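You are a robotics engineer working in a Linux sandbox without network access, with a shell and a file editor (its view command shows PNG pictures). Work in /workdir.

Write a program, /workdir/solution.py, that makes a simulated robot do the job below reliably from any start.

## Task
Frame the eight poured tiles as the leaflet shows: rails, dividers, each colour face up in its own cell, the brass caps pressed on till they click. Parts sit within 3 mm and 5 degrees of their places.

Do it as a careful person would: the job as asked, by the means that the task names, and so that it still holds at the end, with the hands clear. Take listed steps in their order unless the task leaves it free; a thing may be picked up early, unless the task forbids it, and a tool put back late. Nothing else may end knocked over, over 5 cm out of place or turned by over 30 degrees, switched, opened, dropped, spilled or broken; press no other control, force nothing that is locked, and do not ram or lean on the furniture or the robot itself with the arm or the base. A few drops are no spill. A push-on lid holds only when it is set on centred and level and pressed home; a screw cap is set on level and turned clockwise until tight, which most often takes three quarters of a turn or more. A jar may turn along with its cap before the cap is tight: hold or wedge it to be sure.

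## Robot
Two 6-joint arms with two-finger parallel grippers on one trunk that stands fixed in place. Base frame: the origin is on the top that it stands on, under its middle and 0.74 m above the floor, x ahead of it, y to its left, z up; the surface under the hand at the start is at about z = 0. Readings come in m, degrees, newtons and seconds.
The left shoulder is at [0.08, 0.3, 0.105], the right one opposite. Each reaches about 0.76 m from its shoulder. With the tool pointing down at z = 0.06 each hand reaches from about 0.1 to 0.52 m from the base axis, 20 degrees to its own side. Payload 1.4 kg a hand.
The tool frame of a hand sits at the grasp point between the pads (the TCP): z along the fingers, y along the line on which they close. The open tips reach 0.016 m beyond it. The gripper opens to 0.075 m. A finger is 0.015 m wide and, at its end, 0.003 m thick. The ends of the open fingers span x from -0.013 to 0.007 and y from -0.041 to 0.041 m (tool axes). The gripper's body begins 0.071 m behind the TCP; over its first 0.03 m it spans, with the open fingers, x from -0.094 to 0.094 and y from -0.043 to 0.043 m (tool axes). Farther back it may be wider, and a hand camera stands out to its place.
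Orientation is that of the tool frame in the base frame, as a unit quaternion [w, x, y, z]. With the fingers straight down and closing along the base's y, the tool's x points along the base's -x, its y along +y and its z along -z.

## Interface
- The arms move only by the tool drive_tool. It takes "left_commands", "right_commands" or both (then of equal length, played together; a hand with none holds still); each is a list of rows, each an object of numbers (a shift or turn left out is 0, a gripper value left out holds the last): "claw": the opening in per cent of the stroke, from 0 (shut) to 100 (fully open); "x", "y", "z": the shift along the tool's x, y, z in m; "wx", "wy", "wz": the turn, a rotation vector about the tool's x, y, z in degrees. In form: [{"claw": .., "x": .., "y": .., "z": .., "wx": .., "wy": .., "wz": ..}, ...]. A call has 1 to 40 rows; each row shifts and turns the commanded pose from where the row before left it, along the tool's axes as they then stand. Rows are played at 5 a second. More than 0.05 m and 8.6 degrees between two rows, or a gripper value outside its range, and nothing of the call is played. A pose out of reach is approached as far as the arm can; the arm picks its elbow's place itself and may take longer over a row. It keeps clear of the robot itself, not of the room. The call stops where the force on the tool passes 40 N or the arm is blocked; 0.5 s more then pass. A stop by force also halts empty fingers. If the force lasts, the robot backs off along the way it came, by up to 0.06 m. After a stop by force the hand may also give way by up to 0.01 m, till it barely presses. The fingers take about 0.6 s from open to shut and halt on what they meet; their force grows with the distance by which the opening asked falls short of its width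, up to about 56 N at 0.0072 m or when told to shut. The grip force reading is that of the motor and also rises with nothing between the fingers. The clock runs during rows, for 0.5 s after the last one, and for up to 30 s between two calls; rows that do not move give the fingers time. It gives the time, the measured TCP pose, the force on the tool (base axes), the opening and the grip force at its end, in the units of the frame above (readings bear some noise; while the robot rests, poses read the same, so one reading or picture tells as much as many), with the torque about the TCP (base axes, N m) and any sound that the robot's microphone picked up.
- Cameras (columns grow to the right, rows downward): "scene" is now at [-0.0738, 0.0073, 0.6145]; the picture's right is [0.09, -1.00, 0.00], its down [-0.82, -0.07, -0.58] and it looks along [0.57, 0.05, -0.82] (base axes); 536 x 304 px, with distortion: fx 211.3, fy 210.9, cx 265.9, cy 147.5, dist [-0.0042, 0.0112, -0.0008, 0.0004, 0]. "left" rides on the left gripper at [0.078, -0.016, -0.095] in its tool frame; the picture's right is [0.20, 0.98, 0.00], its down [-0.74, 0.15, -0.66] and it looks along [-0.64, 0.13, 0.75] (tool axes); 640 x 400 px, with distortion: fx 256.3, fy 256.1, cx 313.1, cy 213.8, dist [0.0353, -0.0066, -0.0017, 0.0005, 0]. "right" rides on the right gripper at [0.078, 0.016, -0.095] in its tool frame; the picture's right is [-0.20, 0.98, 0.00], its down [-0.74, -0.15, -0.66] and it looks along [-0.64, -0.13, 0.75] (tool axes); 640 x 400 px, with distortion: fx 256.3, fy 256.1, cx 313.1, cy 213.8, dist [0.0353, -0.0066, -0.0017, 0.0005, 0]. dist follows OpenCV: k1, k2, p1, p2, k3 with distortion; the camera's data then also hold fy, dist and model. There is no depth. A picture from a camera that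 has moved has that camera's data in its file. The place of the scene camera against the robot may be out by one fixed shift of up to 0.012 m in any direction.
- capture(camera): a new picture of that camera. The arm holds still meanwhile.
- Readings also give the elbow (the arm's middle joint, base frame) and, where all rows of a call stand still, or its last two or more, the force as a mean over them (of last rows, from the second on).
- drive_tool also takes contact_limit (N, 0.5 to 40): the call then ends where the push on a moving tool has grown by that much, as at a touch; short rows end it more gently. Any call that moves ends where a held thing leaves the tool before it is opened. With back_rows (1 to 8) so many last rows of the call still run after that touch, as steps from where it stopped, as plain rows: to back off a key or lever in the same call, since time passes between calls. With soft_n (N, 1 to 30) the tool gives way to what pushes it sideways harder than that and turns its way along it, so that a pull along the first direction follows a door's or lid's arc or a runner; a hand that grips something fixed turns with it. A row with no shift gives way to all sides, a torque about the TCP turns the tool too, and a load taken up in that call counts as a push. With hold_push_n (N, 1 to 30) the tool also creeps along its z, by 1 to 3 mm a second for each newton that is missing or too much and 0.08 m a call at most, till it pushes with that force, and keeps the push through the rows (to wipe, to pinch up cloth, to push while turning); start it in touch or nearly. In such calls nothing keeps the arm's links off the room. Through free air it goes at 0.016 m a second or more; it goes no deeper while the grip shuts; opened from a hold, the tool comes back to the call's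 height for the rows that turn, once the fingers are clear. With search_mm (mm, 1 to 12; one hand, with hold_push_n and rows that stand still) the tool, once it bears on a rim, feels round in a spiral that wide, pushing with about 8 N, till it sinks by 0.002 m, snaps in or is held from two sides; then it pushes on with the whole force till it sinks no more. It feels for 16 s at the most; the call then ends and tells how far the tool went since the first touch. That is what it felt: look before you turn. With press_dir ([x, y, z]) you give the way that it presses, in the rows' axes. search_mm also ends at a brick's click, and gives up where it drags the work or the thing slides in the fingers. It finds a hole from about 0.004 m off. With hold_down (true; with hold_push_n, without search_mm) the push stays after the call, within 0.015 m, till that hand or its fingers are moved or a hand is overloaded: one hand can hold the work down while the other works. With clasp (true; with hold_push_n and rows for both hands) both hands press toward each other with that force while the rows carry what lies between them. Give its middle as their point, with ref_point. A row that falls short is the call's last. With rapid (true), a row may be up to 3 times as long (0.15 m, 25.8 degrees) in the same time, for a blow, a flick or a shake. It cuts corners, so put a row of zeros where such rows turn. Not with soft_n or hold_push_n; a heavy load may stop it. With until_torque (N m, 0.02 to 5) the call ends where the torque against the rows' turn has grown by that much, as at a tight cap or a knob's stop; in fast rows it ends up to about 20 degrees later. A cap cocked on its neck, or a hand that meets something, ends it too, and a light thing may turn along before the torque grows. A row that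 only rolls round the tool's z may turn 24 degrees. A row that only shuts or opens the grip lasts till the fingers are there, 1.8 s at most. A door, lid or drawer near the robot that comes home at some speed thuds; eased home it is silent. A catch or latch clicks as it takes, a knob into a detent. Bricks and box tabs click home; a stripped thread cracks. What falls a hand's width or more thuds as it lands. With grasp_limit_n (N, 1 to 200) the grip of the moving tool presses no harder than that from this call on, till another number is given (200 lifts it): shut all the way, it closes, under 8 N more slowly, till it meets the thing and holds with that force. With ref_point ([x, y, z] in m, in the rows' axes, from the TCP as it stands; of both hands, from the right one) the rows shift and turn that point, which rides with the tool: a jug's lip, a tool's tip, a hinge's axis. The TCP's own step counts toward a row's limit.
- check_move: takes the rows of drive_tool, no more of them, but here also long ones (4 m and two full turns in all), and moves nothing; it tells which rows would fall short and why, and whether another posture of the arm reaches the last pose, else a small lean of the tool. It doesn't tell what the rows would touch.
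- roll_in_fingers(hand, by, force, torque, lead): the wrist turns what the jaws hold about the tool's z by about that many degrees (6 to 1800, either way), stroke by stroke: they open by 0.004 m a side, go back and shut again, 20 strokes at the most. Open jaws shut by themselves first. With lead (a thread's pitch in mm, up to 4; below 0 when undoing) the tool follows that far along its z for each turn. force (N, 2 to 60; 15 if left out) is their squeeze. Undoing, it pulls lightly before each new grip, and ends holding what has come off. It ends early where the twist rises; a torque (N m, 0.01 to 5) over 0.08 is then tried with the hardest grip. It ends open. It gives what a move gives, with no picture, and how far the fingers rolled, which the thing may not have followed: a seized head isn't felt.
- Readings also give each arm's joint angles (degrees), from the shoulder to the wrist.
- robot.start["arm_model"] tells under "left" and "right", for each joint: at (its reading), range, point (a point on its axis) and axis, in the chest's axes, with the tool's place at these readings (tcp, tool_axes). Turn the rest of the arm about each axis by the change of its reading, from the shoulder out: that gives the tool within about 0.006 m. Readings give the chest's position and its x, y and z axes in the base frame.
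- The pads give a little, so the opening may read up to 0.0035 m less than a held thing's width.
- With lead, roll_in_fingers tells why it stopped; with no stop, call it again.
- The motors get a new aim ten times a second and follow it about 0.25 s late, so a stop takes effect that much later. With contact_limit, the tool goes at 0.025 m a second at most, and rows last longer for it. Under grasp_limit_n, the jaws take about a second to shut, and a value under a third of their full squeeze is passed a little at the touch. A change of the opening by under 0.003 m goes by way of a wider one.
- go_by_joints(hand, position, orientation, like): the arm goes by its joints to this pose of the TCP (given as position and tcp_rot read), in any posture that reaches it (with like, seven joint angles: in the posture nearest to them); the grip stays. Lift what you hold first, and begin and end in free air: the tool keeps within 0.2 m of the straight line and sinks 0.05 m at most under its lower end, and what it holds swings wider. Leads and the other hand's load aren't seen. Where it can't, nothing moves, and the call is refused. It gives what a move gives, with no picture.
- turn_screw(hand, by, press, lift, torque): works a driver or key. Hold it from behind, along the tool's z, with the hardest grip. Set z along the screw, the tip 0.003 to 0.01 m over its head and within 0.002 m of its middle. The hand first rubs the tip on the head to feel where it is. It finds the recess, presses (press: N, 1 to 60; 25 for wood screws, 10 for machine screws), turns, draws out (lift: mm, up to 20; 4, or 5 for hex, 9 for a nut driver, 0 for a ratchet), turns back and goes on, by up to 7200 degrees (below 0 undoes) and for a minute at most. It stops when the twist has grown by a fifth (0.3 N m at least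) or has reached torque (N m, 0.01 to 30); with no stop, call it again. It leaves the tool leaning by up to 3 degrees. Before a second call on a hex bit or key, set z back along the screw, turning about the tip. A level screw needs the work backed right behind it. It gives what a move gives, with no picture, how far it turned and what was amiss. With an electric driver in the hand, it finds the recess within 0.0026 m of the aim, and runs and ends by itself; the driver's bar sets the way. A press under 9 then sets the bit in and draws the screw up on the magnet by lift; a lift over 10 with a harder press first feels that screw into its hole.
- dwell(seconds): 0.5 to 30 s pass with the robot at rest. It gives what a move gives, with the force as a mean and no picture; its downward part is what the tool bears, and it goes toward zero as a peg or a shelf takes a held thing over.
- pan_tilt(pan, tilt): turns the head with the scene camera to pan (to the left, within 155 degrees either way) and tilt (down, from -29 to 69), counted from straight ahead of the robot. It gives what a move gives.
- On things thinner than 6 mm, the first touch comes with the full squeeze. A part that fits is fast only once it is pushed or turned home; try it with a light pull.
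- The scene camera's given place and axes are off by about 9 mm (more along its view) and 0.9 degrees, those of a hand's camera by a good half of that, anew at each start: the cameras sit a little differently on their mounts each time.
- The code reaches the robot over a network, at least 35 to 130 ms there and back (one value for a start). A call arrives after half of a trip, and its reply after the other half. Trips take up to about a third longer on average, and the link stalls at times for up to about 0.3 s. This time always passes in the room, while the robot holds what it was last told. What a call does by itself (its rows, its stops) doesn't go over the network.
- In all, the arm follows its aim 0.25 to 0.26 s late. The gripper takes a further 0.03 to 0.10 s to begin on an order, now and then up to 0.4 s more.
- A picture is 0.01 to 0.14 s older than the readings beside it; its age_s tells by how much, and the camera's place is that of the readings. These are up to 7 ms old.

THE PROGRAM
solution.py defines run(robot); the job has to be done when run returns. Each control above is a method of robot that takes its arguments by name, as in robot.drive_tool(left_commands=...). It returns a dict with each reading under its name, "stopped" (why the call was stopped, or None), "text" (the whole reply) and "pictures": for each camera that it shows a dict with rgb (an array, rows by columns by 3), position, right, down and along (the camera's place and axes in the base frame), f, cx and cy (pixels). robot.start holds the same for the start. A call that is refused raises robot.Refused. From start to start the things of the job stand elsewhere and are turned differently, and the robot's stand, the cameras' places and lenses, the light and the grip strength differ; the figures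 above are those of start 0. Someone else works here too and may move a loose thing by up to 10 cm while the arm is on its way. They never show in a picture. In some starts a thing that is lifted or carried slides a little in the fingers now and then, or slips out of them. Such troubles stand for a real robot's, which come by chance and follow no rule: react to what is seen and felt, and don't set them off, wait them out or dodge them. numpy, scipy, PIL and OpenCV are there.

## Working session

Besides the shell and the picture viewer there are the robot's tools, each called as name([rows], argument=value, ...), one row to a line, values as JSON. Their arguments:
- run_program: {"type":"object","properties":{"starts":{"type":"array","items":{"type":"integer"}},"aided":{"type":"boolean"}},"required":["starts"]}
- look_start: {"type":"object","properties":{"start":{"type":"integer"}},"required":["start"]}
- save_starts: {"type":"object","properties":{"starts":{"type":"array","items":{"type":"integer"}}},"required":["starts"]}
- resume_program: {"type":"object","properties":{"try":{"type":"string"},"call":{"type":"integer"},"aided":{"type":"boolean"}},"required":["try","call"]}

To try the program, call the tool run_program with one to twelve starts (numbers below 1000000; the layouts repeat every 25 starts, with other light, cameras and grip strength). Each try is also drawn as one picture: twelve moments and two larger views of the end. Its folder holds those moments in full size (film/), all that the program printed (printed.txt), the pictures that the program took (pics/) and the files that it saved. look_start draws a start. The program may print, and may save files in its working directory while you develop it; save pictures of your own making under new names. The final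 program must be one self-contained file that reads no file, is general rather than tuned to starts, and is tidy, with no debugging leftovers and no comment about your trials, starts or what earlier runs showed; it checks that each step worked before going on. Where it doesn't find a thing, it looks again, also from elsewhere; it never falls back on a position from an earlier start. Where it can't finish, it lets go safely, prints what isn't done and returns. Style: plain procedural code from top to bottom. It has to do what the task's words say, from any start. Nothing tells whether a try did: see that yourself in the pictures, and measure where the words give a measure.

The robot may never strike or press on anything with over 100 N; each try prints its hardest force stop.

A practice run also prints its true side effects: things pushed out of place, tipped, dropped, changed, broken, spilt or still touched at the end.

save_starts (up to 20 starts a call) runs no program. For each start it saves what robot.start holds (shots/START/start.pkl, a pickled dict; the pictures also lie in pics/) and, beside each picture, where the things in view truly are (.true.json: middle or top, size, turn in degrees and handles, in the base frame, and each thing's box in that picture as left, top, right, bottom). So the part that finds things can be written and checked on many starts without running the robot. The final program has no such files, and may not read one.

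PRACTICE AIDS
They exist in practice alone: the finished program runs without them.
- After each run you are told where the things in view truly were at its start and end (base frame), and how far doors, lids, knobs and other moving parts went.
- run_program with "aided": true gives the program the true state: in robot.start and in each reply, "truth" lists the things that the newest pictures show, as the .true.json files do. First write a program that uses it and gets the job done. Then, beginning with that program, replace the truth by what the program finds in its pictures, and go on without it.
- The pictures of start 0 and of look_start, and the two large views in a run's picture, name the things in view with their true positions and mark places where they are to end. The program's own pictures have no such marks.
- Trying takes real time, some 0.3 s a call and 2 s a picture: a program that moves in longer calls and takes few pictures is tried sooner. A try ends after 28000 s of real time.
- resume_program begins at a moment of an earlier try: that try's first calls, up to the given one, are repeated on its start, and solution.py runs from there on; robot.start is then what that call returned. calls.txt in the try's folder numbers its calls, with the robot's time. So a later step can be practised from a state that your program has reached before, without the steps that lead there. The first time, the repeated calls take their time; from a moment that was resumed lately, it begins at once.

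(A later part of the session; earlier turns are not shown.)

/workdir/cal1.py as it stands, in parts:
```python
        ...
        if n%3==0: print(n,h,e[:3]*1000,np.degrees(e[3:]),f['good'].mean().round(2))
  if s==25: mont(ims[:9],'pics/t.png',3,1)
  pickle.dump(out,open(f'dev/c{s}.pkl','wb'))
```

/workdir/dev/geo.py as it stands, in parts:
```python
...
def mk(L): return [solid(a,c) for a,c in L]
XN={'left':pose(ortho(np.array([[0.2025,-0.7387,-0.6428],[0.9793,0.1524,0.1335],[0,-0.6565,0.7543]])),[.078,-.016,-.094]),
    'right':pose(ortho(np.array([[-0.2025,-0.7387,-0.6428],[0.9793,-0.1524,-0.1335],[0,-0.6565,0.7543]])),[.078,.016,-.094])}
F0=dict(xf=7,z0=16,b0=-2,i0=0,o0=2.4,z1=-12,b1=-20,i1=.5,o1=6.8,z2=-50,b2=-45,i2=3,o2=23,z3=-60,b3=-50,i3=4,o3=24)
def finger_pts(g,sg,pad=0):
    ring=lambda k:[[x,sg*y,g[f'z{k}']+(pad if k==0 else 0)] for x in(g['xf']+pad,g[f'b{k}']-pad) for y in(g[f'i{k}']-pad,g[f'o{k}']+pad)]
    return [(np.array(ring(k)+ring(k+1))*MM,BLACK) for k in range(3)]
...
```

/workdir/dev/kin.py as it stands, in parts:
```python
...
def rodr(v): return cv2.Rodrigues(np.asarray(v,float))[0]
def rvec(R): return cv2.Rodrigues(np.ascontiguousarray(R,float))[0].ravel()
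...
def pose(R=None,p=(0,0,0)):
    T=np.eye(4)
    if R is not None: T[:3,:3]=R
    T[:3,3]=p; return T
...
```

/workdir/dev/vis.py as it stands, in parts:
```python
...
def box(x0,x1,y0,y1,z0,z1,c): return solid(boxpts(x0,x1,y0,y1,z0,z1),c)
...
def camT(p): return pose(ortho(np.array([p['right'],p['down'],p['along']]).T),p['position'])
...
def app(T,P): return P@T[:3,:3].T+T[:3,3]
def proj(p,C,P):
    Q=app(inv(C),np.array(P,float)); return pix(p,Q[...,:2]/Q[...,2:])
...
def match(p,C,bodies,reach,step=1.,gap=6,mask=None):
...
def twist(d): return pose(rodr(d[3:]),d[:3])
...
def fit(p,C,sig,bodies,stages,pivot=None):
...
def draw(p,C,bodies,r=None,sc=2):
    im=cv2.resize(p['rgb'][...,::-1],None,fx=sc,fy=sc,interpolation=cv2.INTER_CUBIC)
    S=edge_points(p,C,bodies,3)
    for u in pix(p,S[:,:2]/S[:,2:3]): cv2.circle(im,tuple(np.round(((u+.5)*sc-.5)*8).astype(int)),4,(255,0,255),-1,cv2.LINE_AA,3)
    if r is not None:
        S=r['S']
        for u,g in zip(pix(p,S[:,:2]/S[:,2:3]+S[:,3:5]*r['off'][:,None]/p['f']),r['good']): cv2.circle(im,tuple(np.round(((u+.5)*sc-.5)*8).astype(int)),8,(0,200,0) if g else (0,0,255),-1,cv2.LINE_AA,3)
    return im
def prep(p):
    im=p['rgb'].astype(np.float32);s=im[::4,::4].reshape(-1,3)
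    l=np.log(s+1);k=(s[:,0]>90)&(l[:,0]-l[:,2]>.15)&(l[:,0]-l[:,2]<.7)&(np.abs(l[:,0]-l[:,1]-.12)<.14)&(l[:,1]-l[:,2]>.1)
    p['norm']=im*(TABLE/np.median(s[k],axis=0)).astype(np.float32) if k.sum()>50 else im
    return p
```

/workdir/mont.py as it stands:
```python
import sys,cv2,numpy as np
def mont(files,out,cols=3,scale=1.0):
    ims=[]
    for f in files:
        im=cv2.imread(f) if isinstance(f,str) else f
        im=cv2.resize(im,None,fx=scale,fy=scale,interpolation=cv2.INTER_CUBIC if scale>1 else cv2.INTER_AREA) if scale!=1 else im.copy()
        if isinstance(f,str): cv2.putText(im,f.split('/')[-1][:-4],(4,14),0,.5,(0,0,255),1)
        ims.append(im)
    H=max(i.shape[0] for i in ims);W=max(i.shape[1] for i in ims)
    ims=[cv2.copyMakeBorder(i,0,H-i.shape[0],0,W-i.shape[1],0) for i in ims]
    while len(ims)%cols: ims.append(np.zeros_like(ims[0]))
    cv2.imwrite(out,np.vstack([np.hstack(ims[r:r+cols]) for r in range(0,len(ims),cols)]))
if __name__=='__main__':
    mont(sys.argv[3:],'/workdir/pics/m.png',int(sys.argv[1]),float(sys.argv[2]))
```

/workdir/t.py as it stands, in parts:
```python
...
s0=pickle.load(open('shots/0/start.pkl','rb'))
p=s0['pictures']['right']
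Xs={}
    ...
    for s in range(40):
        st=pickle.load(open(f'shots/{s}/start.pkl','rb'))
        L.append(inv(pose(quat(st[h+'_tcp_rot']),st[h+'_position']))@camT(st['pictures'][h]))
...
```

```bash
cd /workdir; cat > cal3.py <<'E'
import sys,pickle,time; sys.path.insert(0,'dev')
from geo import *
from scipy.optimize import least_squares
np.set_printoptions(precision=2,suppress=True,linewidth=200)
D={}
for s in(0,25,50,75):
  st,log=pickle.load(open(f'runs/005_start{s}/log.pkl','rb'));V,_,_=pickle.load(open(f'dev/d{s}.pkl','rb'))
  i=0
  for n,l in enumerate(log):
    if l[0]!='cap':continue
    h,p,r=l[1:4];C,g=V[i];i+=1
    if g<.8: continue
    A=arm(st,h);q=ik(A,camT(p)@inv(XN[h]),np.radians(r[h+'_joint angles'])[J])
    Ts=log[n-1][2];qa=ik(A,Ts[-1],q);qb=ik(A,Ts[-2],q)
    D.setdefault((s,h),[]).append(dict(A=A,q=q,C=C,C0=camT(p),dir=np.sign(qa-qb),lag=qa-q,F=np.r_[r[h+'_contact_force'],r[h+'_torque']]))
def grav(A,q):
    T,Jm,P=fk(A,q,True);X=Jm[3:].T
    com=[P[1],(P[1]+P[2])/2,(P[2]+P[3])/2,(P[3]+P[4])/2,P[5],app(T,np.array([-.043,0,-.09]))];m=[.1,1.4,1.0,.45,.4,.7]
    return np.array([sum(X[j]@np.cross(com[k]-P[j],[0,0,-9.81*m[k]]) for k in range(j,6)) for j in range(6)])
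for d in sum(D.values(),[]): d['tau']=grav(d['A'],d['q']);d['mot']=fk(d['A'],d['q'],True)[1].T@d['F']
pickle.dump(D,open('dev/D.pkl','wb'))
def model(x,d,h,mode):
    dq=x[:6].copy()
    if 'g' in mode: dq+=x[12:18]*d['tau']
    if 'd' in mode: dq+=x[18:24]*d['dir']
    if 's' in mode: dq+=x[24:30]*np.tanh(d['tau']/.1)
    if 'l' in mode: dq+=x[30:36]*d['lag']*57
    if 'k' in mode: dq+=x[36:42]*(d['q']-[0,.6,1.2,1,1.57,0])
    return fk(d['A'],d['q']+dq)@XN[h]@twist(x[6:12])
if __name__=='__main__':
 for mode in('','g','gd','gs','gl','gk','gds','gdsk'):
  print('mode',mode);R=[]
  for (s,h),L in D.items():
    def f(x): return np.r_[np.concatenate([err(model(x,d,h,mode),d['C'])*[1000,1000,1000,200,200,200] for d in L]),x[:6]*10,x[6:9]*100,x[9:12]*50,x[12:]*20]
    r=least_squares(f,np.zeros(42));e=r.fun[:6*len(L)].reshape(-1,6)*[1,1,1,.2865,.2865,.2865];R.append(e)
    if mode in('gds',): print(s,h,e.std(0),'\n   off',np.degrees(r.x[:6]),'X',r.x[6:9]*1000,np.degrees(r.x[9:12]),'\n   g',np.degrees(r.x[12:18]),'d',np.degrees(r.x[18:24]),'s',np.degrees(r.x[24:30]))
  print('  rms',np.vstack(R).std(0))
E
time python3 cal3.py
```

```text
mode 
  rms [1.34 2.17 2.27 0.23 0.18 0.14]
mode g
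  rms [1.21 2.09 1.62 0.28 0.2  0.14]
mode gd
  rms [1.23 1.99 1.6  0.29 0.2  0.16]
mode gs
  rms [1.18 2.06 1.62 0.27 0.2  0.15]
mode gl
  rms [1.19 1.97 1.57 0.27 0.2  0.15]
mode gk
  rms [1.14 1.94 1.66 0.28 0.2  0.16]
mode gds
0 left [1.21 2.57 2.   0.32 0.22 0.14] 
   off [-0.03  1.95 -9.22  4.81  2.59 -0.11] X [-1.68  1.65  7.65] [-0.56  0.01  0.06] 
   g [-0.   -0.06  1.67 -1.32 -2.34 -0.29] d [-0.05  0.02  0.07  0.05 -0.26 -0.02] s [-0.    0.49 -2.3   0.49  0.15 -2.89]
0 right [1.01 0.82 1.2  0.25 0.1  0.14] 
   off [-0.05  0.53 -4.11  1.94  1.85 -1.52] X [2.01 0.03 5.81] [-0.66  0.44  0.24] 
   g [ 0.    0.02  0.85 -0.49 -1.27 -0.16] d [ 0.01 -0.01 -0.04 -0.04 -0.02 -0.03] s [ 0.    0.13 -1.03  0.26  0.2  -1.58]
25 left [1.28 2.71 1.84 0.3  0.21 0.18] 
   off [-0.1   1.94 -9.83  4.71  2.52 -0.18] X [-1.3   2.78  9.13] [0.13 0.49 0.46] 
   g [ 0.   -0.05  1.84 -1.75 -1.25 -0.33] d [-0.11 -0.03  0.07  0.08 -0.21 -0.03] s [-0.    0.48 -2.46  0.79 -0.05 -3.31]
25 right [1.02 0.87 1.23 0.23 0.11 0.14] 
   off [-0.1   0.62 -3.78  2.05  1.87 -1.85] X [-2.34 -2.74 -3.51] [-0.35  0.05  0.02] 
   g [-0.    0.01  0.76 -0.41 -1.22 -0.05] d [ 0.01 -0.03 -0.06 -0.05 -0.02  0.  ] s [-0.    0.16 -0.95  0.25  0.18 -0.54]
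50 left [1.46 2.75 1.99 0.32 0.26 0.18] 
   off [  0.01   1.96 -10.35   4.93   2.53  -0.57] X [-0.13  1.96  5.11] [-0.27 -0.12 -0.08] 
   g [-0.   -0.06  1.92 -1.77 -1.18 -0.46] d [-0.09  0.02  0.1   0.11 -0.2   0.01] s [-0.    0.49 -2.59  0.78 -0.04 -4.64]
50 right [1.   0.82 1.12 0.23 0.11 0.14] 
   off [-0.01  0.56 -3.99  1.9   1.81 -1.61] X [ 8.79 -3.63  2.18] [-0.44  0.54  0.05] 
   g [-0.    0.02  0.82 -0.4  -1.39 -0.14] d [-0.02 -0.02 -0.03 -0.02 -0.02 -0.02] s [ 0.    0.14 -1.    0.26  0.2  -1.37]
75 left [1.39 2.73 1.95 0.33 0.26 0.2 ] 
   off [  0.06   1.99 -10.36   4.86   2.5   -0.18] X [1.55 1.82 0.34] [0.13 0.46 0.35] 
   g [ 0.   -0.05  1.89 -1.88 -0.75 -0.37] d [-0.08 -0.02  0.08  0.12 -0.2  -0.01] s [-0.    0.5  -2.59  1.07 -0.07 -3.65]
75 right [1.07 0.7  1.21 0.24 0.13 0.14] 
   off [-0.03  0.52 -3.75  1.94  1.85 -1.15] X [6.14 3.58 4.32] [-0.7   0.34  0.02] 
   g [-0.    0.02  0.77 -0.26 -1.43 -0.11] d [ 0.01  0.   -0.03 -0.02 -0.03 -0.06] s [ 0.    0.13 -0.94  0.2   0.25 -1.05]
  rms [1.21 1.94 1.59 0.28 0.18 0.16]
mode gdsk
  rms [1.14 1.82 1.64 0.28 0.18 0.16]
real	1m32.226s
user	2m4.971s
sys	0m0.467s
```

```bash
cd /workdir; export OPENBLAS_NUM_THREADS=1; cat > cal4.py <<'E'
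import sys,pickle,time; sys.path.insert(0,'dev')
from ba import *
from mont import mont
np.set_printoptions(precision=2,suppress=True,linewidth=200)
# finger shape and camera mounts: tool frame is the world here, lifted high over the table
UP=pose(DOWN,[0,0,1.])
views=[]
def add(p,h,op,tag):
    prep(p);views.append(dict(p=p,h=h,op=op,tag=tag))
for s in range(0,40):
    st=pickle.load(open(f'shots/{s}/start.pkl','rb'))
    for h in('left','right'): add(st['pictures'][h],h,.075,(s,h))
import json
for n,op in(('025',.0225),('027',0)):
    p=json.load(open(f'runs/004_start0/pics/{n}_right.json'));p['rgb']=cv2.imread(f'runs/004_start0/pics/{n}_right.png')[...,::-1];add(p,'right',op,(0,'right'))
g=dict(F0);keys=[k for k in g if k not in('xf','z0','z3')]
X={v['tag']:XN[v['h']].copy() for v in views}
from scipy.ndimage import distance_transform_edt
def outline(p):
    d=(p['norm'].max(2)<85)&(p['norm'].max(2)-p['norm'].min(2)<25);d[:140]=0
    return d
# first guess of the mount from the dark silhouette
for v in views[:80]:
    d=outline(v['p']).astype(np.float32)*2-1;m=np.zeros((400,640),np.uint8)
    for sg in(-1,1):
        for P,_ in finger_pts(g,sg)[:2]: cv2.fillConvexPoly(m,cv2.convexHull(proj(v['p'],X[v['tag']],P+[0,sg*.0375,0]).astype(np.int32)),1)
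    t=m[150:250,170:460].astype(np.float32)*2-1
    r=cv2.matchTemplate(d[110:290,130:500],t,cv2.TM_CCORR);j,i=np.unravel_index(r.argmax(),r.shape)
    X[v['tag']]=X[v['tag']]@twist(np.r_[-(i-40)/256*.12,-(j-40)/256*.12,0,0,0,0])
tags=list(X)
for reach,step in[(12,2),(8,2),(6,1),(4,1),(3,1),(2,1)]:
    P0={sg:finger_pts(g,sg) for sg in(-1,1)};SOL={sg:mk(P0[sg]) for sg in(-1,1)}
    dP=[{sg:[(a[0]-b[0])/.01 for a,b in zip(finger_pts({**g,k:g[k]+.01},sg),P0[sg])] for sg in(-1,1)} for k in keys]
    N=6*len(tags)+len(keys);rows=[]
    for v in views:
        bodies=[dict(solids=SOL[sg],pose=UP@pose(None,[0,sg*v['op']/2,0])) for sg in(-1,1)]+[dict(solids=[box(-60,9,-90,90,-100,-55,BLACK)],pose=UP,hide=True,use=False)]
        C=UP@X[v['tag']];S,off,q=match(v['p'],C,bodies,reach,step,gap=4);v['b']=bodies
        Jm=np.zeros((len(S),6+len(keys)));Jm[:,:6]=-jac(S,np.eye(4),256.3);j=jac(S,inv(C)@UP,256.3)
        for m,a in enumerate(S):
            sg=(-1,1)[int(a[5])]
            for n in range(len(keys)): D=dP[n][sg][int(a[6])];Jm[m,6+n]=(D[int(a[7])]*(1-a[9])+D[int(a[8])]*a[9])@j[m,:3]
        t=tags.index(v['tag']);rows.append((Jm,off,np.clip((q-.35)/.4,0,1)*(10 if v['op']<.07 else 1),np.r_[6*t:6*t+6,6*len(tags):N]));v['f']=dict(S=S,off=off,good=np.abs(off)<1)
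    x=np.r_[np.concatenate([np.r_[(inv(XN[t[1]])@X[t])[:3,3],rvec((inv(XN[t[1]])@X[t])[:3,:3])] for t in tags]),np.zeros(len(keys))];pr=np.r_[np.tile([.004]*3+[.007]*3,len(tags)),[2.]*len(keys)];dx=np.zeros(N)
    for c in np.geomspace(reach,.5*step+.1*reach,5):
        H=np.diag(pr**-2.);b=-x/pr**2
        for Jm,off,w0,ix in rows:
            w=w0/(1+((off-Jm@dx[ix])/c)**2)**2/2;H[np.ix_(ix,ix)]+=Jm.T@(Jm*w[:,None]);b[ix]+=Jm.T@(w*off)
        dx=np.linalg.solve(H,b)
    for i,t in enumerate(tags): X[t]=X[t]@twist(dx[6*i:6*i+6])
    for n,k in enumerate(keys): g[k]+=dx[6*len(tags)+n]
    print({k:round(float(g[k]),2) for k in g},np.median(np.abs(np.concatenate([r[1] for r in rows]))))
E=np.array([err(XN[t[1]],X[t]) for t in tags])*[1000,1000,1000,57.3,57.3,57.3];print(E.mean(0),E.std(0),np.abs(E).max(0));print(E[:4],E[50:52])
pickle.dump((g,X),open('dev/fing.pkl','wb'))
mont([draw(v['p'],UP@X[v['tag']],v['b'],v['f'])[280:,160:1160] for v in [views[0],views[7],views[-2],views[-1]]],'pics/t.png',2,1)
E
time python3 cal4.py
```

```text
{'xf': 7.0, 'z0': 16.0, 'b0': -4.69, 'i0': -0.54, 'o0': 2.1, 'z1': -8.79, 'b1': -25.81, 'i1': -0.05, 'o1': 6.36, 'z2': -44.06, 'b2': -56.51, 'i2': 2.38, 'o2': 20.68, 'z3': -60.0, 'b3': -50.0, 'i3': 4.0, 'o3': 30.81} 2.729588085613992
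{'xf': 7.0, 'z0': 16.0, 'b0': -5.18, 'i0': -0.56, 'o0': 2.18, 'z1': -8.38, 'b1': -25.91, 'i1': -0.05, 'o1': 6.12, 'z2': -43.9, 'b2': -58.86, 'i2': 2.63, 'o2': 20.71, 'z3': -60.0, 'b3': -50.0, 'i3': 4.0, 'o3': 26.05} 0.335723998564143
{'xf': 7.0, 'z0': 16.0, 'b0': -5.07, 'i0': -0.77, 'o0': 1.91, 'z1': -9.17, 'b1': -26.39, 'i1': -0.18, 'o1': 6.18, 'z2': -43.88, 'b2': -59.6, 'i2': 2.67, 'o2': 20.52, 'z3': -60.0, 'b3': -50.0, 'i3': 4.0, 'o3': 26.58} 0.191062468898357
{'xf': 7.0, 'z0': 16.0, 'b0': -5.05, 'i0': -0.83, 'o0': 1.85, 'z1': -9.21, 'b1': -26.37, 'i1': -0.24, 'o1': 6.11, 'z2': -43.67, 'b2': -59.27, 'i2': 2.55, 'o2': 20.37, 'z3': -60.0, 'b3': -50.0, 'i3': 4.0, 'o3': 26.89} 0.1473238172774859
{'xf': 7.0, 'z0': 16.0, 'b0': -5.05, 'i0': -0.84, 'o0': 1.82, 'z1': -9.26, 'b1': -26.37, 'i1': -0.26, 'o1': 6.09, 'z2': -44.04, 'b2': -59.54, 'i2': 2.54, 'o2': 20.49, 'z3': -60.0, 'b3': -50.0, 'i3': 4.0, 'o3': 26.76} 0.13595146511783338
{'xf': 7.0, 'z0': 16.0, 'b0': -5.07, 'i0': -0.84, 'o0': 1.8, 'z1': -9.3, 'b1': -26.38, 'i1': -0.26, 'o1': 6.09, 'z2': -44.13, 'b2': -59.65, 'i2': 2.54, 'o2': 20.51, 'z3': -60.0, 'b3': -50.0, 'i3': 4.0, 'o3': 26.94} 0.13380008268436766
[-0.11  0.62  2.18 -0.06  0.01  0.01] [5.   3.94 4.54 0.26 0.17 0.17] [13.98 14.7  13.17  0.76  0.41  0.48]
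[[-2.29 -1.36  2.85  0.17 -0.28 -0.09]
 [-6.27 -2.72 10.27 -0.49 -0.2  -0.05]
 [-1.59 -4.64  2.97 -0.16  0.19  0.27]
 [ 6.38 -3.14 -1.33  0.49 -0.01 -0.2 ]] [[-3.1  -0.68  4.31 -0.18  0.18  0.03]
 [ 5.51 -4.28  0.74  0.07  0.01 -0.08]]
real	0m25.928s
user	0m25.115s
sys	0m0.732s
```

View /workdir/pics/t.png

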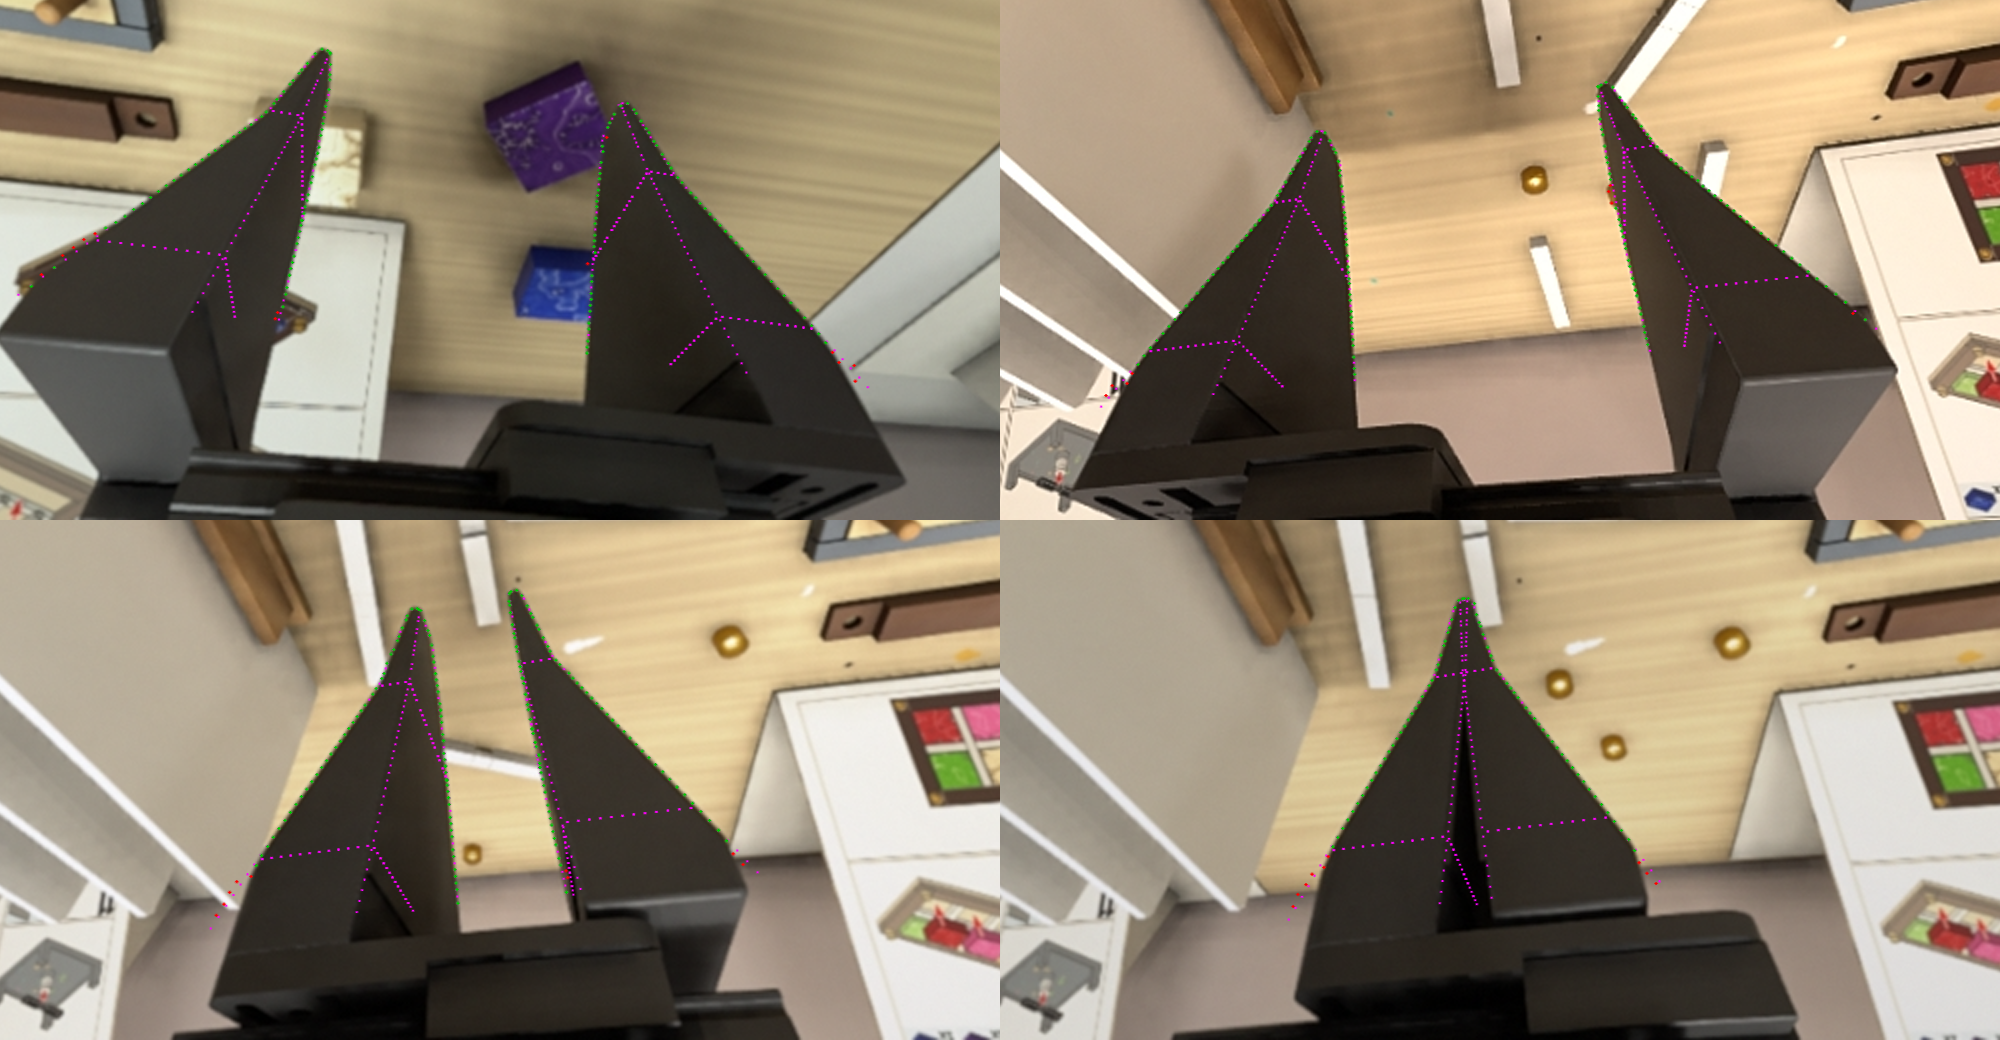

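```bash
cd /workdir; export OPENBLAS_NUM_THREADS=1; cat >> dev/geo.py <<'E'
F1=dict(xf=7,z0=16,b0=-5.1,i0=-.84,o0=1.8,z1=-9.3,b1=-26.4,i1=-.26,o1=6.1,z2=-44.1,b2=-59.6,i2=2.54,o2=20.5,z3=-60,b3=-60,i3=4,o3=26)
UP=pose(DOWN,[0,0,1.])
def mount(p,h,op=.075):
    d=((p['norm'].max(2)<85)&(np.ptp(p['norm'],axis=2)<25)).astype(np.float32)*2-1;m=np.zeros((400,640),np.uint8)
    for sg in(-1,1):
        for P,_ in finger_pts(F1,sg)[:2]: cv2.fillConvexPoly(m,cv2.convexHull(proj(p,XN[h],P+[0,sg*op/2,0]).astype(np.int32)),1)
    r=cv2.matchTemplate(d[110:290,130:500],m[150:250,170:460].astype(np.float32)*2-1,cv2.TM_CCORR);j,i=np.unravel_index(r.argmax(),r.shape)
    X=XN[h]@twist(np.r_[-(i-40)/256*.12,-(j-40)/256*.12,0,0,0,0])
    bodies=[dict(solids=mk(finger_pts(F1,sg)[:2]),pose=UP@pose(None,[0,sg*op/2,0])) for sg in(-1,1)]+[dict(solids=[box(-60,9,-90,90,-100,-43,BLACK)],pose=UP,hide=True,use=False)]
    C,f=fit(p,UP@X,np.r_[[.006]*3,[.005]*3],bodies,[(16,2),(10,2),(6,1),(3,1),(2,1)])
    return inv(UP)@C,f
E
cat > cal5.py <<'E'
import sys,pickle,time; sys.path.insert(0,'dev')
from geo import *
np.set_printoptions(precision=2,suppress=True,linewidth=200)
D=pickle.load(open('dev/D.pkl','rb'))
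out={}
for (s,h),L in D.items():
    st,log=pickle.load(open(f'runs/005_start{s}/log.pkl','rb'))
    ps=[l[2] for l in log if l[0]=='cap' and l[1]==h][::4]
    E=np.array([err(XN[h],mount(prep(p),h)[0]) for p in ps]);e=np.median(E,0);print(s,h,e*[1e3,1e3,1e3,57.3,57.3,57.3],E.std(0)*[1e3,1e3,1e3,57.3,57.3,57.3])
    X=pose(rodr(e[3:])@XN[h][:3,:3],XN[h][:3,3]+e[:3])
    for d in L:
        d['T']=d['C']@inv(X);d['dq']=np.degrees(ik(d['A'],d['T'],d['q'])-d['q']);d['e']=err(fk(d['A'],d['q']),d['T'])*[1e3,1e3,1e3,57.3,57.3,57.3]
pickle.dump(D,open('dev/D2.pkl','wb'))
for k in((25,'left'),(25,'right')):
    for d in D[k]: print(np.degrees(d['q']).round(0),d['dq'],d['e'],d['tau'][1:5])
E
time python3 cal5.py
```

```text
0 left [-2.52 -1.42  2.64  0.13 -0.09 -0.08] [0.03 0.01 0.07 0.01 0.01 0.  ]
0 right [-3.25 -1.38  5.28 -0.17 -0.08  0.08] [0.02 0.02 0.08 0.01 0.01 0.01]
25 left [-2.94 -0.58  4.45 -0.09  0.07  0.04] [0.03 0.01 0.06 0.02 0.01 0.01]
25 right [ 5.56 -4.22  0.85  0.06 -0.01 -0.04] [0.01 0.02 0.04 0.01 0.01 0.01]
50 left [-0.13 -0.89  0.49  0.2  -0.02 -0.08] [0.02 0.02 0.07 0.02 0.01 0.01]
50 right [-0.03  6.64  5.85 -0.09 -0.02  0.01] [0.03 0.02 0.1  0.02 0.01 0.01]
75 left [ 4.75  0.82 -2.97 -0.07  0.02  0.03] [0.03 0.01 0.07 0.01 0.   0.  ]
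75 right [-6.16  2.14  1.78 -0.1  -0.1   0.05] [0.02 0.01 0.06 0.01 0.01 0.  ]
[ -2.  20.  87.  67.  59. -35.] [ 0.87  3.44 -4.78  5.4   2.73  0.76] [-2.59  1.69 -1.16  2.54  4.53 -0.04] [8.18 5.29 0.23 0.34]
[ 16. -11. 100.  68.  89. -34.] [ 0.01  2.9  -2.34  3.77  2.63  0.2 ] [-2.47  8.44 -2.92  3.47  3.54  1.11] [3.94 5.61 0.71 0.01]
[  9.  -5. 104.  61.  79. -41.] [ 0.34  2.93 -2.72  3.98  2.92  0.55] [-3.24  7.14 -3.25  3.29  3.79  1.08] [4.96 5.69 0.63 0.11]
[ 56.  31.  63.  74. 118.  14.] [-0.68  3.17 -4.72  6.27  3.   -0.56] [ 5.39 15.21  2.96  5.84  0.33  0.73] [ 9.76  5.41  0.41 -0.3 ]
[ 16.  -1.  91.  80.  66. -38.] [-0.28  3.67 -3.93  5.08  3.01 -0.29] [-0.19 10.54 -0.92  4.17  3.72  0.4 ] [5.18 5.28 0.35 0.26]
[  7.   5.  83.  75.  74. -38.] [ 0.38  3.23 -3.71  4.75  2.83  0.46] [-3.2   6.37 -2.66  3.16  4.01  0.8 ] [6.16 5.43 0.56 0.17]
[  8.  22.  77.  72.  67. -30.] [ 0.22  3.87 -5.5   6.06  2.86  0.24] [-2.    6.89 -1.53  3.41  4.09  0.35] [8.59 5.39 0.33 0.26]
[ 23. -25. 115.  70.  89.  14.] [-0.6   3.14 -1.77  3.16  2.53 -0.48] [-0.21 10.63 -3.07  4.11  3.19  0.91] [1.99 5.55 0.63 0.01]
[ 43.  12. 100.  50.  97.  42.] [-0.72  2.97 -3.5   5.37  2.71 -0.79] [ 3.63 14.42 -3.77  5.45  1.7   0.66] [ 7.38  5.57  0.56 -0.07]
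[ 50. -11. 105.  55.  91.  43.] [-1.49  2.61 -1.9   4.25  2.25 -1.48] [ 7.1  15.51 -9.78  5.55  1.28  1.27] [ 4.35  5.92  0.91 -0.01]
[18.  8. 92. 67. 69. -4.] [ 0.06  3.15 -3.77  5.09  3.04  0.01] [-1.2   8.84 -2.29  4.21  3.35  0.48] [6.69 5.48 0.41 0.23]
[18. 29. 76. 73. 68.  7.] [-0.07  4.37 -6.76  6.98  3.08 -0.08] [ 1.86  8.61  0.38  4.35  3.38 -0.02] [9.23 5.21 0.13 0.25]
[15. 11. 81. 74. 78. 29.] [ 0.43  4.35 -5.76  6.4   2.8   0.34] [-0.83  5.42 -1.9   3.9   4.18  0.47] [7.1  5.44 0.48 0.14]
[15. 13. 86. 83. 65. 13.] [-0.04  4.02 -5.3   5.72  3.03  0.03] [ 2.23  7.75  1.72  4.06  3.53 -0.21] [ 6.98  5.06 -0.    0.28]
[35. 20. 63. 83. 85. 16.] [-0.24  4.1  -5.82  6.55  2.98 -0.41] [ 1.46 11.66 -1.97  5.21  2.21  0.46] [8.14 5.23 0.48 0.06]
[ 17. -29. 113.  77.  78.  26.] [ 0.11  3.08 -1.57  3.09  2.8  -0.  ] [-1.17  8.21 -4.45  3.9   3.62  0.71] [1.29 5.38 0.61 0.13]
[54. 28. 61. 68. 94. 44.] [-0.63  3.72 -5.06  6.51  2.84 -0.87] [ 6.11 14.82 -8.26  5.97  0.74  0.76] [ 9.59  5.61  0.69 -0.03]
[ 64.   9. 101.  51. 103.  41.] [-1.46  2.23 -1.94  4.55  2.61 -1.55] [10.24 18.42 -5.56  5.97 -0.23  0.73] [ 6.97  5.63  0.59 -0.13]
[ 22.  -3. 108.  52.  67.   0.] [-0.55  3.32 -3.16  4.85  2.75 -0.55] [ 1.09 11.13 -6.48  4.37  3.42  1.01] [5.31 5.75 0.68 0.24]
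[ 27.  -7. 108.  55.  99.  38.] [-0.15  3.88 -3.75  4.95  2.42  0.04] [ 0.75  8.53 -4.18  4.31  3.49  1.1 ] [ 4.81  5.81  0.75 -0.09]
[ 41.   9. 106.  51.  93.  45.] [-0.79  3.15 -3.65  5.4   2.85 -0.89] [ 4.07 14.21 -2.73  5.48  1.83  0.48] [ 6.75  5.43  0.46 -0.03]
[ 40. -25. 112.  71.  90.  25.] [ 0.32  0.77 -0.68  1.82  1.98 -1.45] [-0.2  -7.47 -1.31 -3.06 -0.03  0.93] [1.97 5.55 0.7  0.  ]
[35. 29. 75. 71. 66. -6.] [-0.02  1.13 -2.01  2.85  1.99 -1.82] [ 1.39 -7.34 -0.39 -2.46 -0.17  1.5 ] [9.35 5.3  0.23 0.27]
[12. 20. 92. 80. 69. -4.] [ 0.17  1.31 -2.6   2.49  1.56 -1.16] [ 2.28 -3.92  3.68 -1.42  0.51  1.57] [ 7.66  4.77 -0.25  0.23]
[38.  9. 88. 60. 80. 20.] [ 0.31  1.15 -1.55  2.7   1.98 -1.57] [-0.52 -6.42 -2.78 -3.16  0.1   1.02] [7.13 5.74 0.7  0.11]
[47. 43. 39. 82. 91. 23.] [ 0.19  1.89 -3.28  3.46  1.94 -1.65] [ 0.25 -7.44 -1.49 -3.12 -0.2   1.31] [10.97  5.24  0.51 -0.01]
[56. 25. 70. 71. 97. 25.] [ 0.28  1.16 -1.33  2.58  2.16 -1.63] [ 1.13 -8.12 -1.88 -3.58 -0.58  1.37] [ 9.03  5.49  0.47 -0.08]
[13. 17. 92. 76. 71.  2.] [ 0.2   1.21 -2.29  2.43  1.62 -1.25] [ 1.03 -4.21  2.86 -1.67  0.57  1.54] [ 7.42  5.   -0.06  0.22]
[49. 23. 72. 75. 84. 12.] [ 0.19  1.16 -1.72  2.78  2.17 -1.55] [ 1.45 -7.85 -0.39 -3.13 -0.45  1.4 ] [8.68 5.37 0.35 0.07]
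[46. 11. 98. 53. 97. 27.] [ 0.31  0.94 -1.1   2.34  2.   -1.65] [-0.15 -7.48 -1.28 -3.4  -0.06  1.27] [ 7.28  5.63  0.58 -0.08]
[28. 43. 64. 75. 62. 29.] [-0.08  1.62 -3.34  3.43  2.15 -1.48] [ 2.11 -6.4  -0.09 -2.32 -0.07  1.35] [10.85  5.09  0.03  0.31]
[24.  0. 95. 79. 73. 39.] [ 0.29  1.06 -1.68  2.26  1.86 -1.36] [-0.76 -5.23  0.47 -2.31  0.35  1.44] [5.32 5.25 0.23 0.2 ]
[ 34.  11. 102.  48.  82.  24.] [ 0.14  0.97 -1.63  2.73  2.   -1.52] [ 0.13 -6.99 -0.82 -3.01  0.21  0.96] [7.22 5.61 0.6  0.09]
[ 33.  -2. 105.  73.  87.  23.] [ 0.41  1.12 -1.6   2.19  1.94 -1.21] [ 0.44 -5.38  2.31 -2.57  0.32  1.54] [5.   5.24 0.17 0.04]
[41. 17. 79. 65. 70. 23.] [-0.08  1.08 -1.72  2.88  2.16 -1.7 ] [ 1.83 -8.25 -2.84 -3.03 -0.39  0.82] [8.07 5.6  0.57 0.22]
[46. 11. 88. 72. 88. 51.] [ 0.24  1.26 -1.7   2.62  2.28 -1.3 ] [ 1.1  -7.21 -1.05 -3.25 -0.24  1.21] [7.03 5.39 0.34 0.03]
[ 47. -16. 119.  52.  92.  48.] [ 0.14  0.91 -0.79  2.04  2.07 -1.66] [ 0.96 -8.2  -3.13 -3.4  -0.34  0.82] [ 3.48  5.83  0.76 -0.02]
[ 38.  -4. 107.  58. 105.  24.] [ 0.57  0.82 -0.97  1.99  1.81 -1.37] [-1.49 -5.29  0.82 -3.05  0.45  1.27] [ 5.03  5.66  0.59 -0.16]
[40. 41. 47. 77. 71. 66.] [ 0.2   2.69 -4.98  4.57  2.45 -1.41] [ 1.1  -5.62 -4.22 -3.26 -0.32  0.9 ] [10.9   5.38  0.5   0.21]
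[17. -1. 97. 80. 67. 34.] [ 0.31  0.98 -1.61  2.14  1.78 -1.26] [-1.21 -4.51  0.51 -2.06  0.44  1.4 ] [5.07 5.21 0.18 0.26]
[ 51.   9.  83.  72. 104.  28.] [ 0.58  0.98 -1.09  2.32  2.12 -1.34] [-0.6  -6.56 -0.32 -3.5  -0.26  1.25] [ 6.79  5.5   0.54 -0.15]
[ 27.  -9. 111.  53.  91.  37.] [ 0.57  0.76 -1.01  2.01  1.96 -1.31] [-2.19 -5.08 -1.27 -2.9   0.56  0.95] [ 4.52  5.84  0.77 -0.01]
[ 56. -18. 112.  72. 111.  28.] [ 0.52  0.93 -0.61  1.86  2.13 -1.31] [ 1.17 -7.14  1.   -3.53 -0.46  1.2 ] [ 2.9   5.47  0.48 -0.22]
[ 62.   3.  85.  76. 104.  61.] [ 0.47  0.94 -0.79  2.27  2.4  -1.33] [ 1.29 -8.15 -2.47 -3.69 -1.03  1.09] [ 5.8   5.41  0.53 -0.15]
[ 71.  29.  68.  81. 118.  51.] [ 0.24  1.37 -1.14  2.33  2.34 -1.26] [ 3.5  -7.06 -0.71 -3.77 -1.22  1.29] [ 9.27  5.19  0.15 -0.31]
real	0m7.023s
user	0m6.731s
sys	0m0.288s
```

```bash
cd /workdir; export OPENBLAS_NUM_THREADS=1; cat > cal6.py <<'E'
import sys,pickle,time; sys.path.insert(0,'dev')
from geo import *
np.set_printoptions(precision=2,suppress=True,linewidth=220)
D=pickle.load(open('dev/D2.pkl','rb'))
def feats(d,mode):
    T,Jm,P=fk(d['A'],d['q'],True);Z=np.zeros((3,6));F=[];s=[]
    Jr=np.vstack([Z,Jm[3:]]);Jp=np.vstack([Jm[:3],Z])
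    def add(M,sg): F.append(M);s.extend([sg]*M.shape[1])
    if 'j' in mode: add(Jm,.05)
    if 'r' in mode: add(Jr,.05)
    if 'w' in mode: add(Jr[:,3:],.05)
    if 'g' in mode: add((Jm*d['tau'])[:,1:5],.01)
    if 'G' in mode: add((Jr*d['tau'])[:,1:5],.01)
    if 't' in mode: add(np.vstack([T[:3,:3],np.zeros((3,3))]),.01)
    if 'T' in mode: add(np.vstack([np.zeros((3,3)),T[:3,:3]]),.01)
    if 'c' in mode: add(np.eye(6)[:,:3],.01)
    if 'C' in mode: add(np.eye(6)[:,3:],.01)
    if 'k' in mode: add(Jm*(d['q']-[0,.3,1.5,1.2,1.57,0]),.01)
    if 'd' in mode: add(Jm*d['dir'],.002)
    if 'l' in mode: add(Jm*d['lag'],1)
    if 'm' in mode: add(Jm*d['mot'],.003)
    if 's' in mode: add(Jm*np.tanh(d['tau']/.1),.01)
    return np.hstack(F),np.array(s)
W=np.array([1e3,1e3,1e3,400,400,400])
for mode in sys.argv[1:]:
    R=[]
    for k,L in D.items():
        A=np.vstack([feats(d,mode)[0]*W[:,None] for d in L]);s=feats(L[0],mode)[1];y=np.concatenate([d['e']/[1e3,1e3,1e3,57.3,57.3,57.3]*W for d in L])
        x=np.linalg.solve(A.T@A+np.diag(.25/s**2),A.T@y);e=(y-A@x).reshape(-1,6)/W*[1e3,1e3,1e3,57.3,57.3,57.3];R.append(e)
        if mode==sys.argv[-1]: print(k,np.sqrt((e**2).mean(0)),x*57.3)
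    print(mode,np.sqrt((np.vstack(R)**2).mean(0)))
E
python3 cal6.py j jg jr jrg jrgG jt jtg jtgc jtgcC jrtgGcCT jrtgGcCTk jrtgGcCTd jrtgGcCTl jrtgGcCTm jrtgGcCTs jrg
```

```text
j [1.98 2.82 2.86 0.32 0.22 0.19]
jg [1.59 2.62 2.22 0.33 0.21 0.2 ]
jr [1.72 2.57 1.79 0.29 0.22 0.19]
(0, 'left') [1.56 2.97 1.39 0.37 0.22 0.21] [-0.8   0.1  -5.81  1.31  1.22 -1.98  0.85  0.87  0.87  0.87  1.71  1.79  0.03  1.05 -0.12 -1.72]
(0, 'right') [1.02 0.9  0.93 0.29 0.15 0.26] [-0.58 -0.35 -4.5   0.96  0.29 -0.91  0.31  0.23  0.23  0.23  1.61 -1.01  0.07  0.8  -0.01 -0.26]
(25, 'left') [1.88 3.33 1.51 0.24 0.23 0.11] [-1.07 -0.14 -6.26  1.2   0.79 -2.46  1.04  1.12  1.12  1.12  2.13  2.27  0.03  1.19 -0.3  -0.7 ]
(25, 'right') [0.98 0.97 0.93 0.23 0.12 0.18] [-0.65 -0.15 -4.03  1.29  0.14 -1.67  0.36  0.28  0.28  0.28  1.76 -0.37  0.06  0.67  0.11 -0.05]
(50, 'left') [1.98 3.28 1.57 0.26 0.26 0.17] [-0.77 -0.13 -7.45  1.39  1.21 -2.91  0.71  1.02  1.02  1.02  1.43  2.14  0.03  1.38 -0.7  -1.3 ]
(50, 'right') [0.96 0.89 0.88 0.24 0.15 0.22] [-0.56 -0.28 -4.14  1.16  0.11 -1.15  0.36  0.23  0.23  0.23  1.61 -0.97  0.07  0.71 -0.02 -0.3 ]
(75, 'left') [2.16 3.68 1.86 0.25 0.22 0.16] [-0.66  0.24 -8.37  1.66  1.48 -2.24  0.32  1.13  1.13  1.13  1.26  1.67  0.02  1.49 -0.76 -0.47]
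(75, 'right') [1.07 0.79 0.96 0.28 0.14 0.24] [-0.54 -0.32 -3.85  1.05  0.3  -0.39  0.25  0.21  0.21  0.21  1.72 -1.29  0.07  0.67  0.14 -0.13]
jrg [1.51 2.38 1.29 0.27 0.19 0.2 ]
jrgG [1.15 2.08 1.05 0.25 0.18 0.2 ]
jt [1.75 2.29 2.13 0.3  0.22 0.19]
jtg [1.41 2.17 1.65 0.29 0.19 0.2 ]
jtgc [1.02 0.88 0.89 0.26 0.18 0.2 ]
jtgcC [0.64 0.66 0.91 0.13 0.14 0.15]
jrtgGcCT [0.59 0.64 0.83 0.07 0.11 0.12]
jrtgGcCTk [0.57 0.64 0.83 0.07 0.1  0.11]
jrtgGcCTd [0.58 0.63 0.84 0.07 0.09 0.1 ]
jrtgGcCTl [0.57 0.59 0.8  0.07 0.1  0.11]
jrtgGcCTm [0.6  0.62 0.8  0.07 0.1  0.11]
jrtgGcCTs [0.58 0.64 0.83 0.07 0.1  0.11]
(0, 'left') [1.56 2.97 1.39 0.37 0.22 0.21] [-0.8   0.1  -5.81  1.31  1.22 -1.98  0.85  0.87  0.87  0.87  1.71  1.79  0.03  1.05 -0.12 -1.72]
(0, 'right') [1.02 0.9  0.93 0.29 0.15 0.26] [-0.58 -0.35 -4.5   0.96  0.29 -0.91  0.31  0.23  0.23  0.23  1.61 -1.01  0.07  0.8  -0.01 -0.26]
(25, 'left') [1.88 3.33 1.51 0.24 0.23 0.11] [-1.07 -0.14 -6.26  1.2   0.79 -2.46  1.04  1.12  1.12  1.12  2.13  2.27  0.03  1.19 -0.3  -0.7 ]
(25, 'right') [0.98 0.97 0.93 0.23 0.12 0.18] [-0.65 -0.15 -4.03  1.29  0.14 -1.67  0.36  0.28  0.28  0.28  1.76 -0.37  0.06  0.67  0.11 -0.05]
(50, 'left') [1.98 3.28 1.57 0.26 0.26 0.17] [-0.77 -0.13 -7.45  1.39  1.21 -2.91  0.71  1.02  1.02  1.02  1.43  2.14  0.03  1.38 -0.7  -1.3 ]
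(50, 'right') [0.96 0.89 0.88 0.24 0.15 0.22] [-0.56 -0.28 -4.14  1.16  0.11 -1.15  0.36  0.23  0.23  0.23  1.61 -0.97  0.07  0.71 -0.02 -0.3 ]
(75, 'left') [2.16 3.68 1.86 0.25 0.22 0.16] [-0.66  0.24 -8.37  1.66  1.48 -2.24  0.32  1.13  1.13  1.13  1.26  1.67  0.02  1.49 -0.76 -0.47]
(75, 'right') [1.07 0.79 0.96 0.28 0.14 0.24] [-0.54 -0.32 -3.85  1.05  0.3  -0.39  0.25  0.21  0.21  0.21  1.72 -1.29  0.07  0.67  0.14 -0.13]
jrg [1.51 2.38 1.29 0.27 0.19 0.2 ]
```

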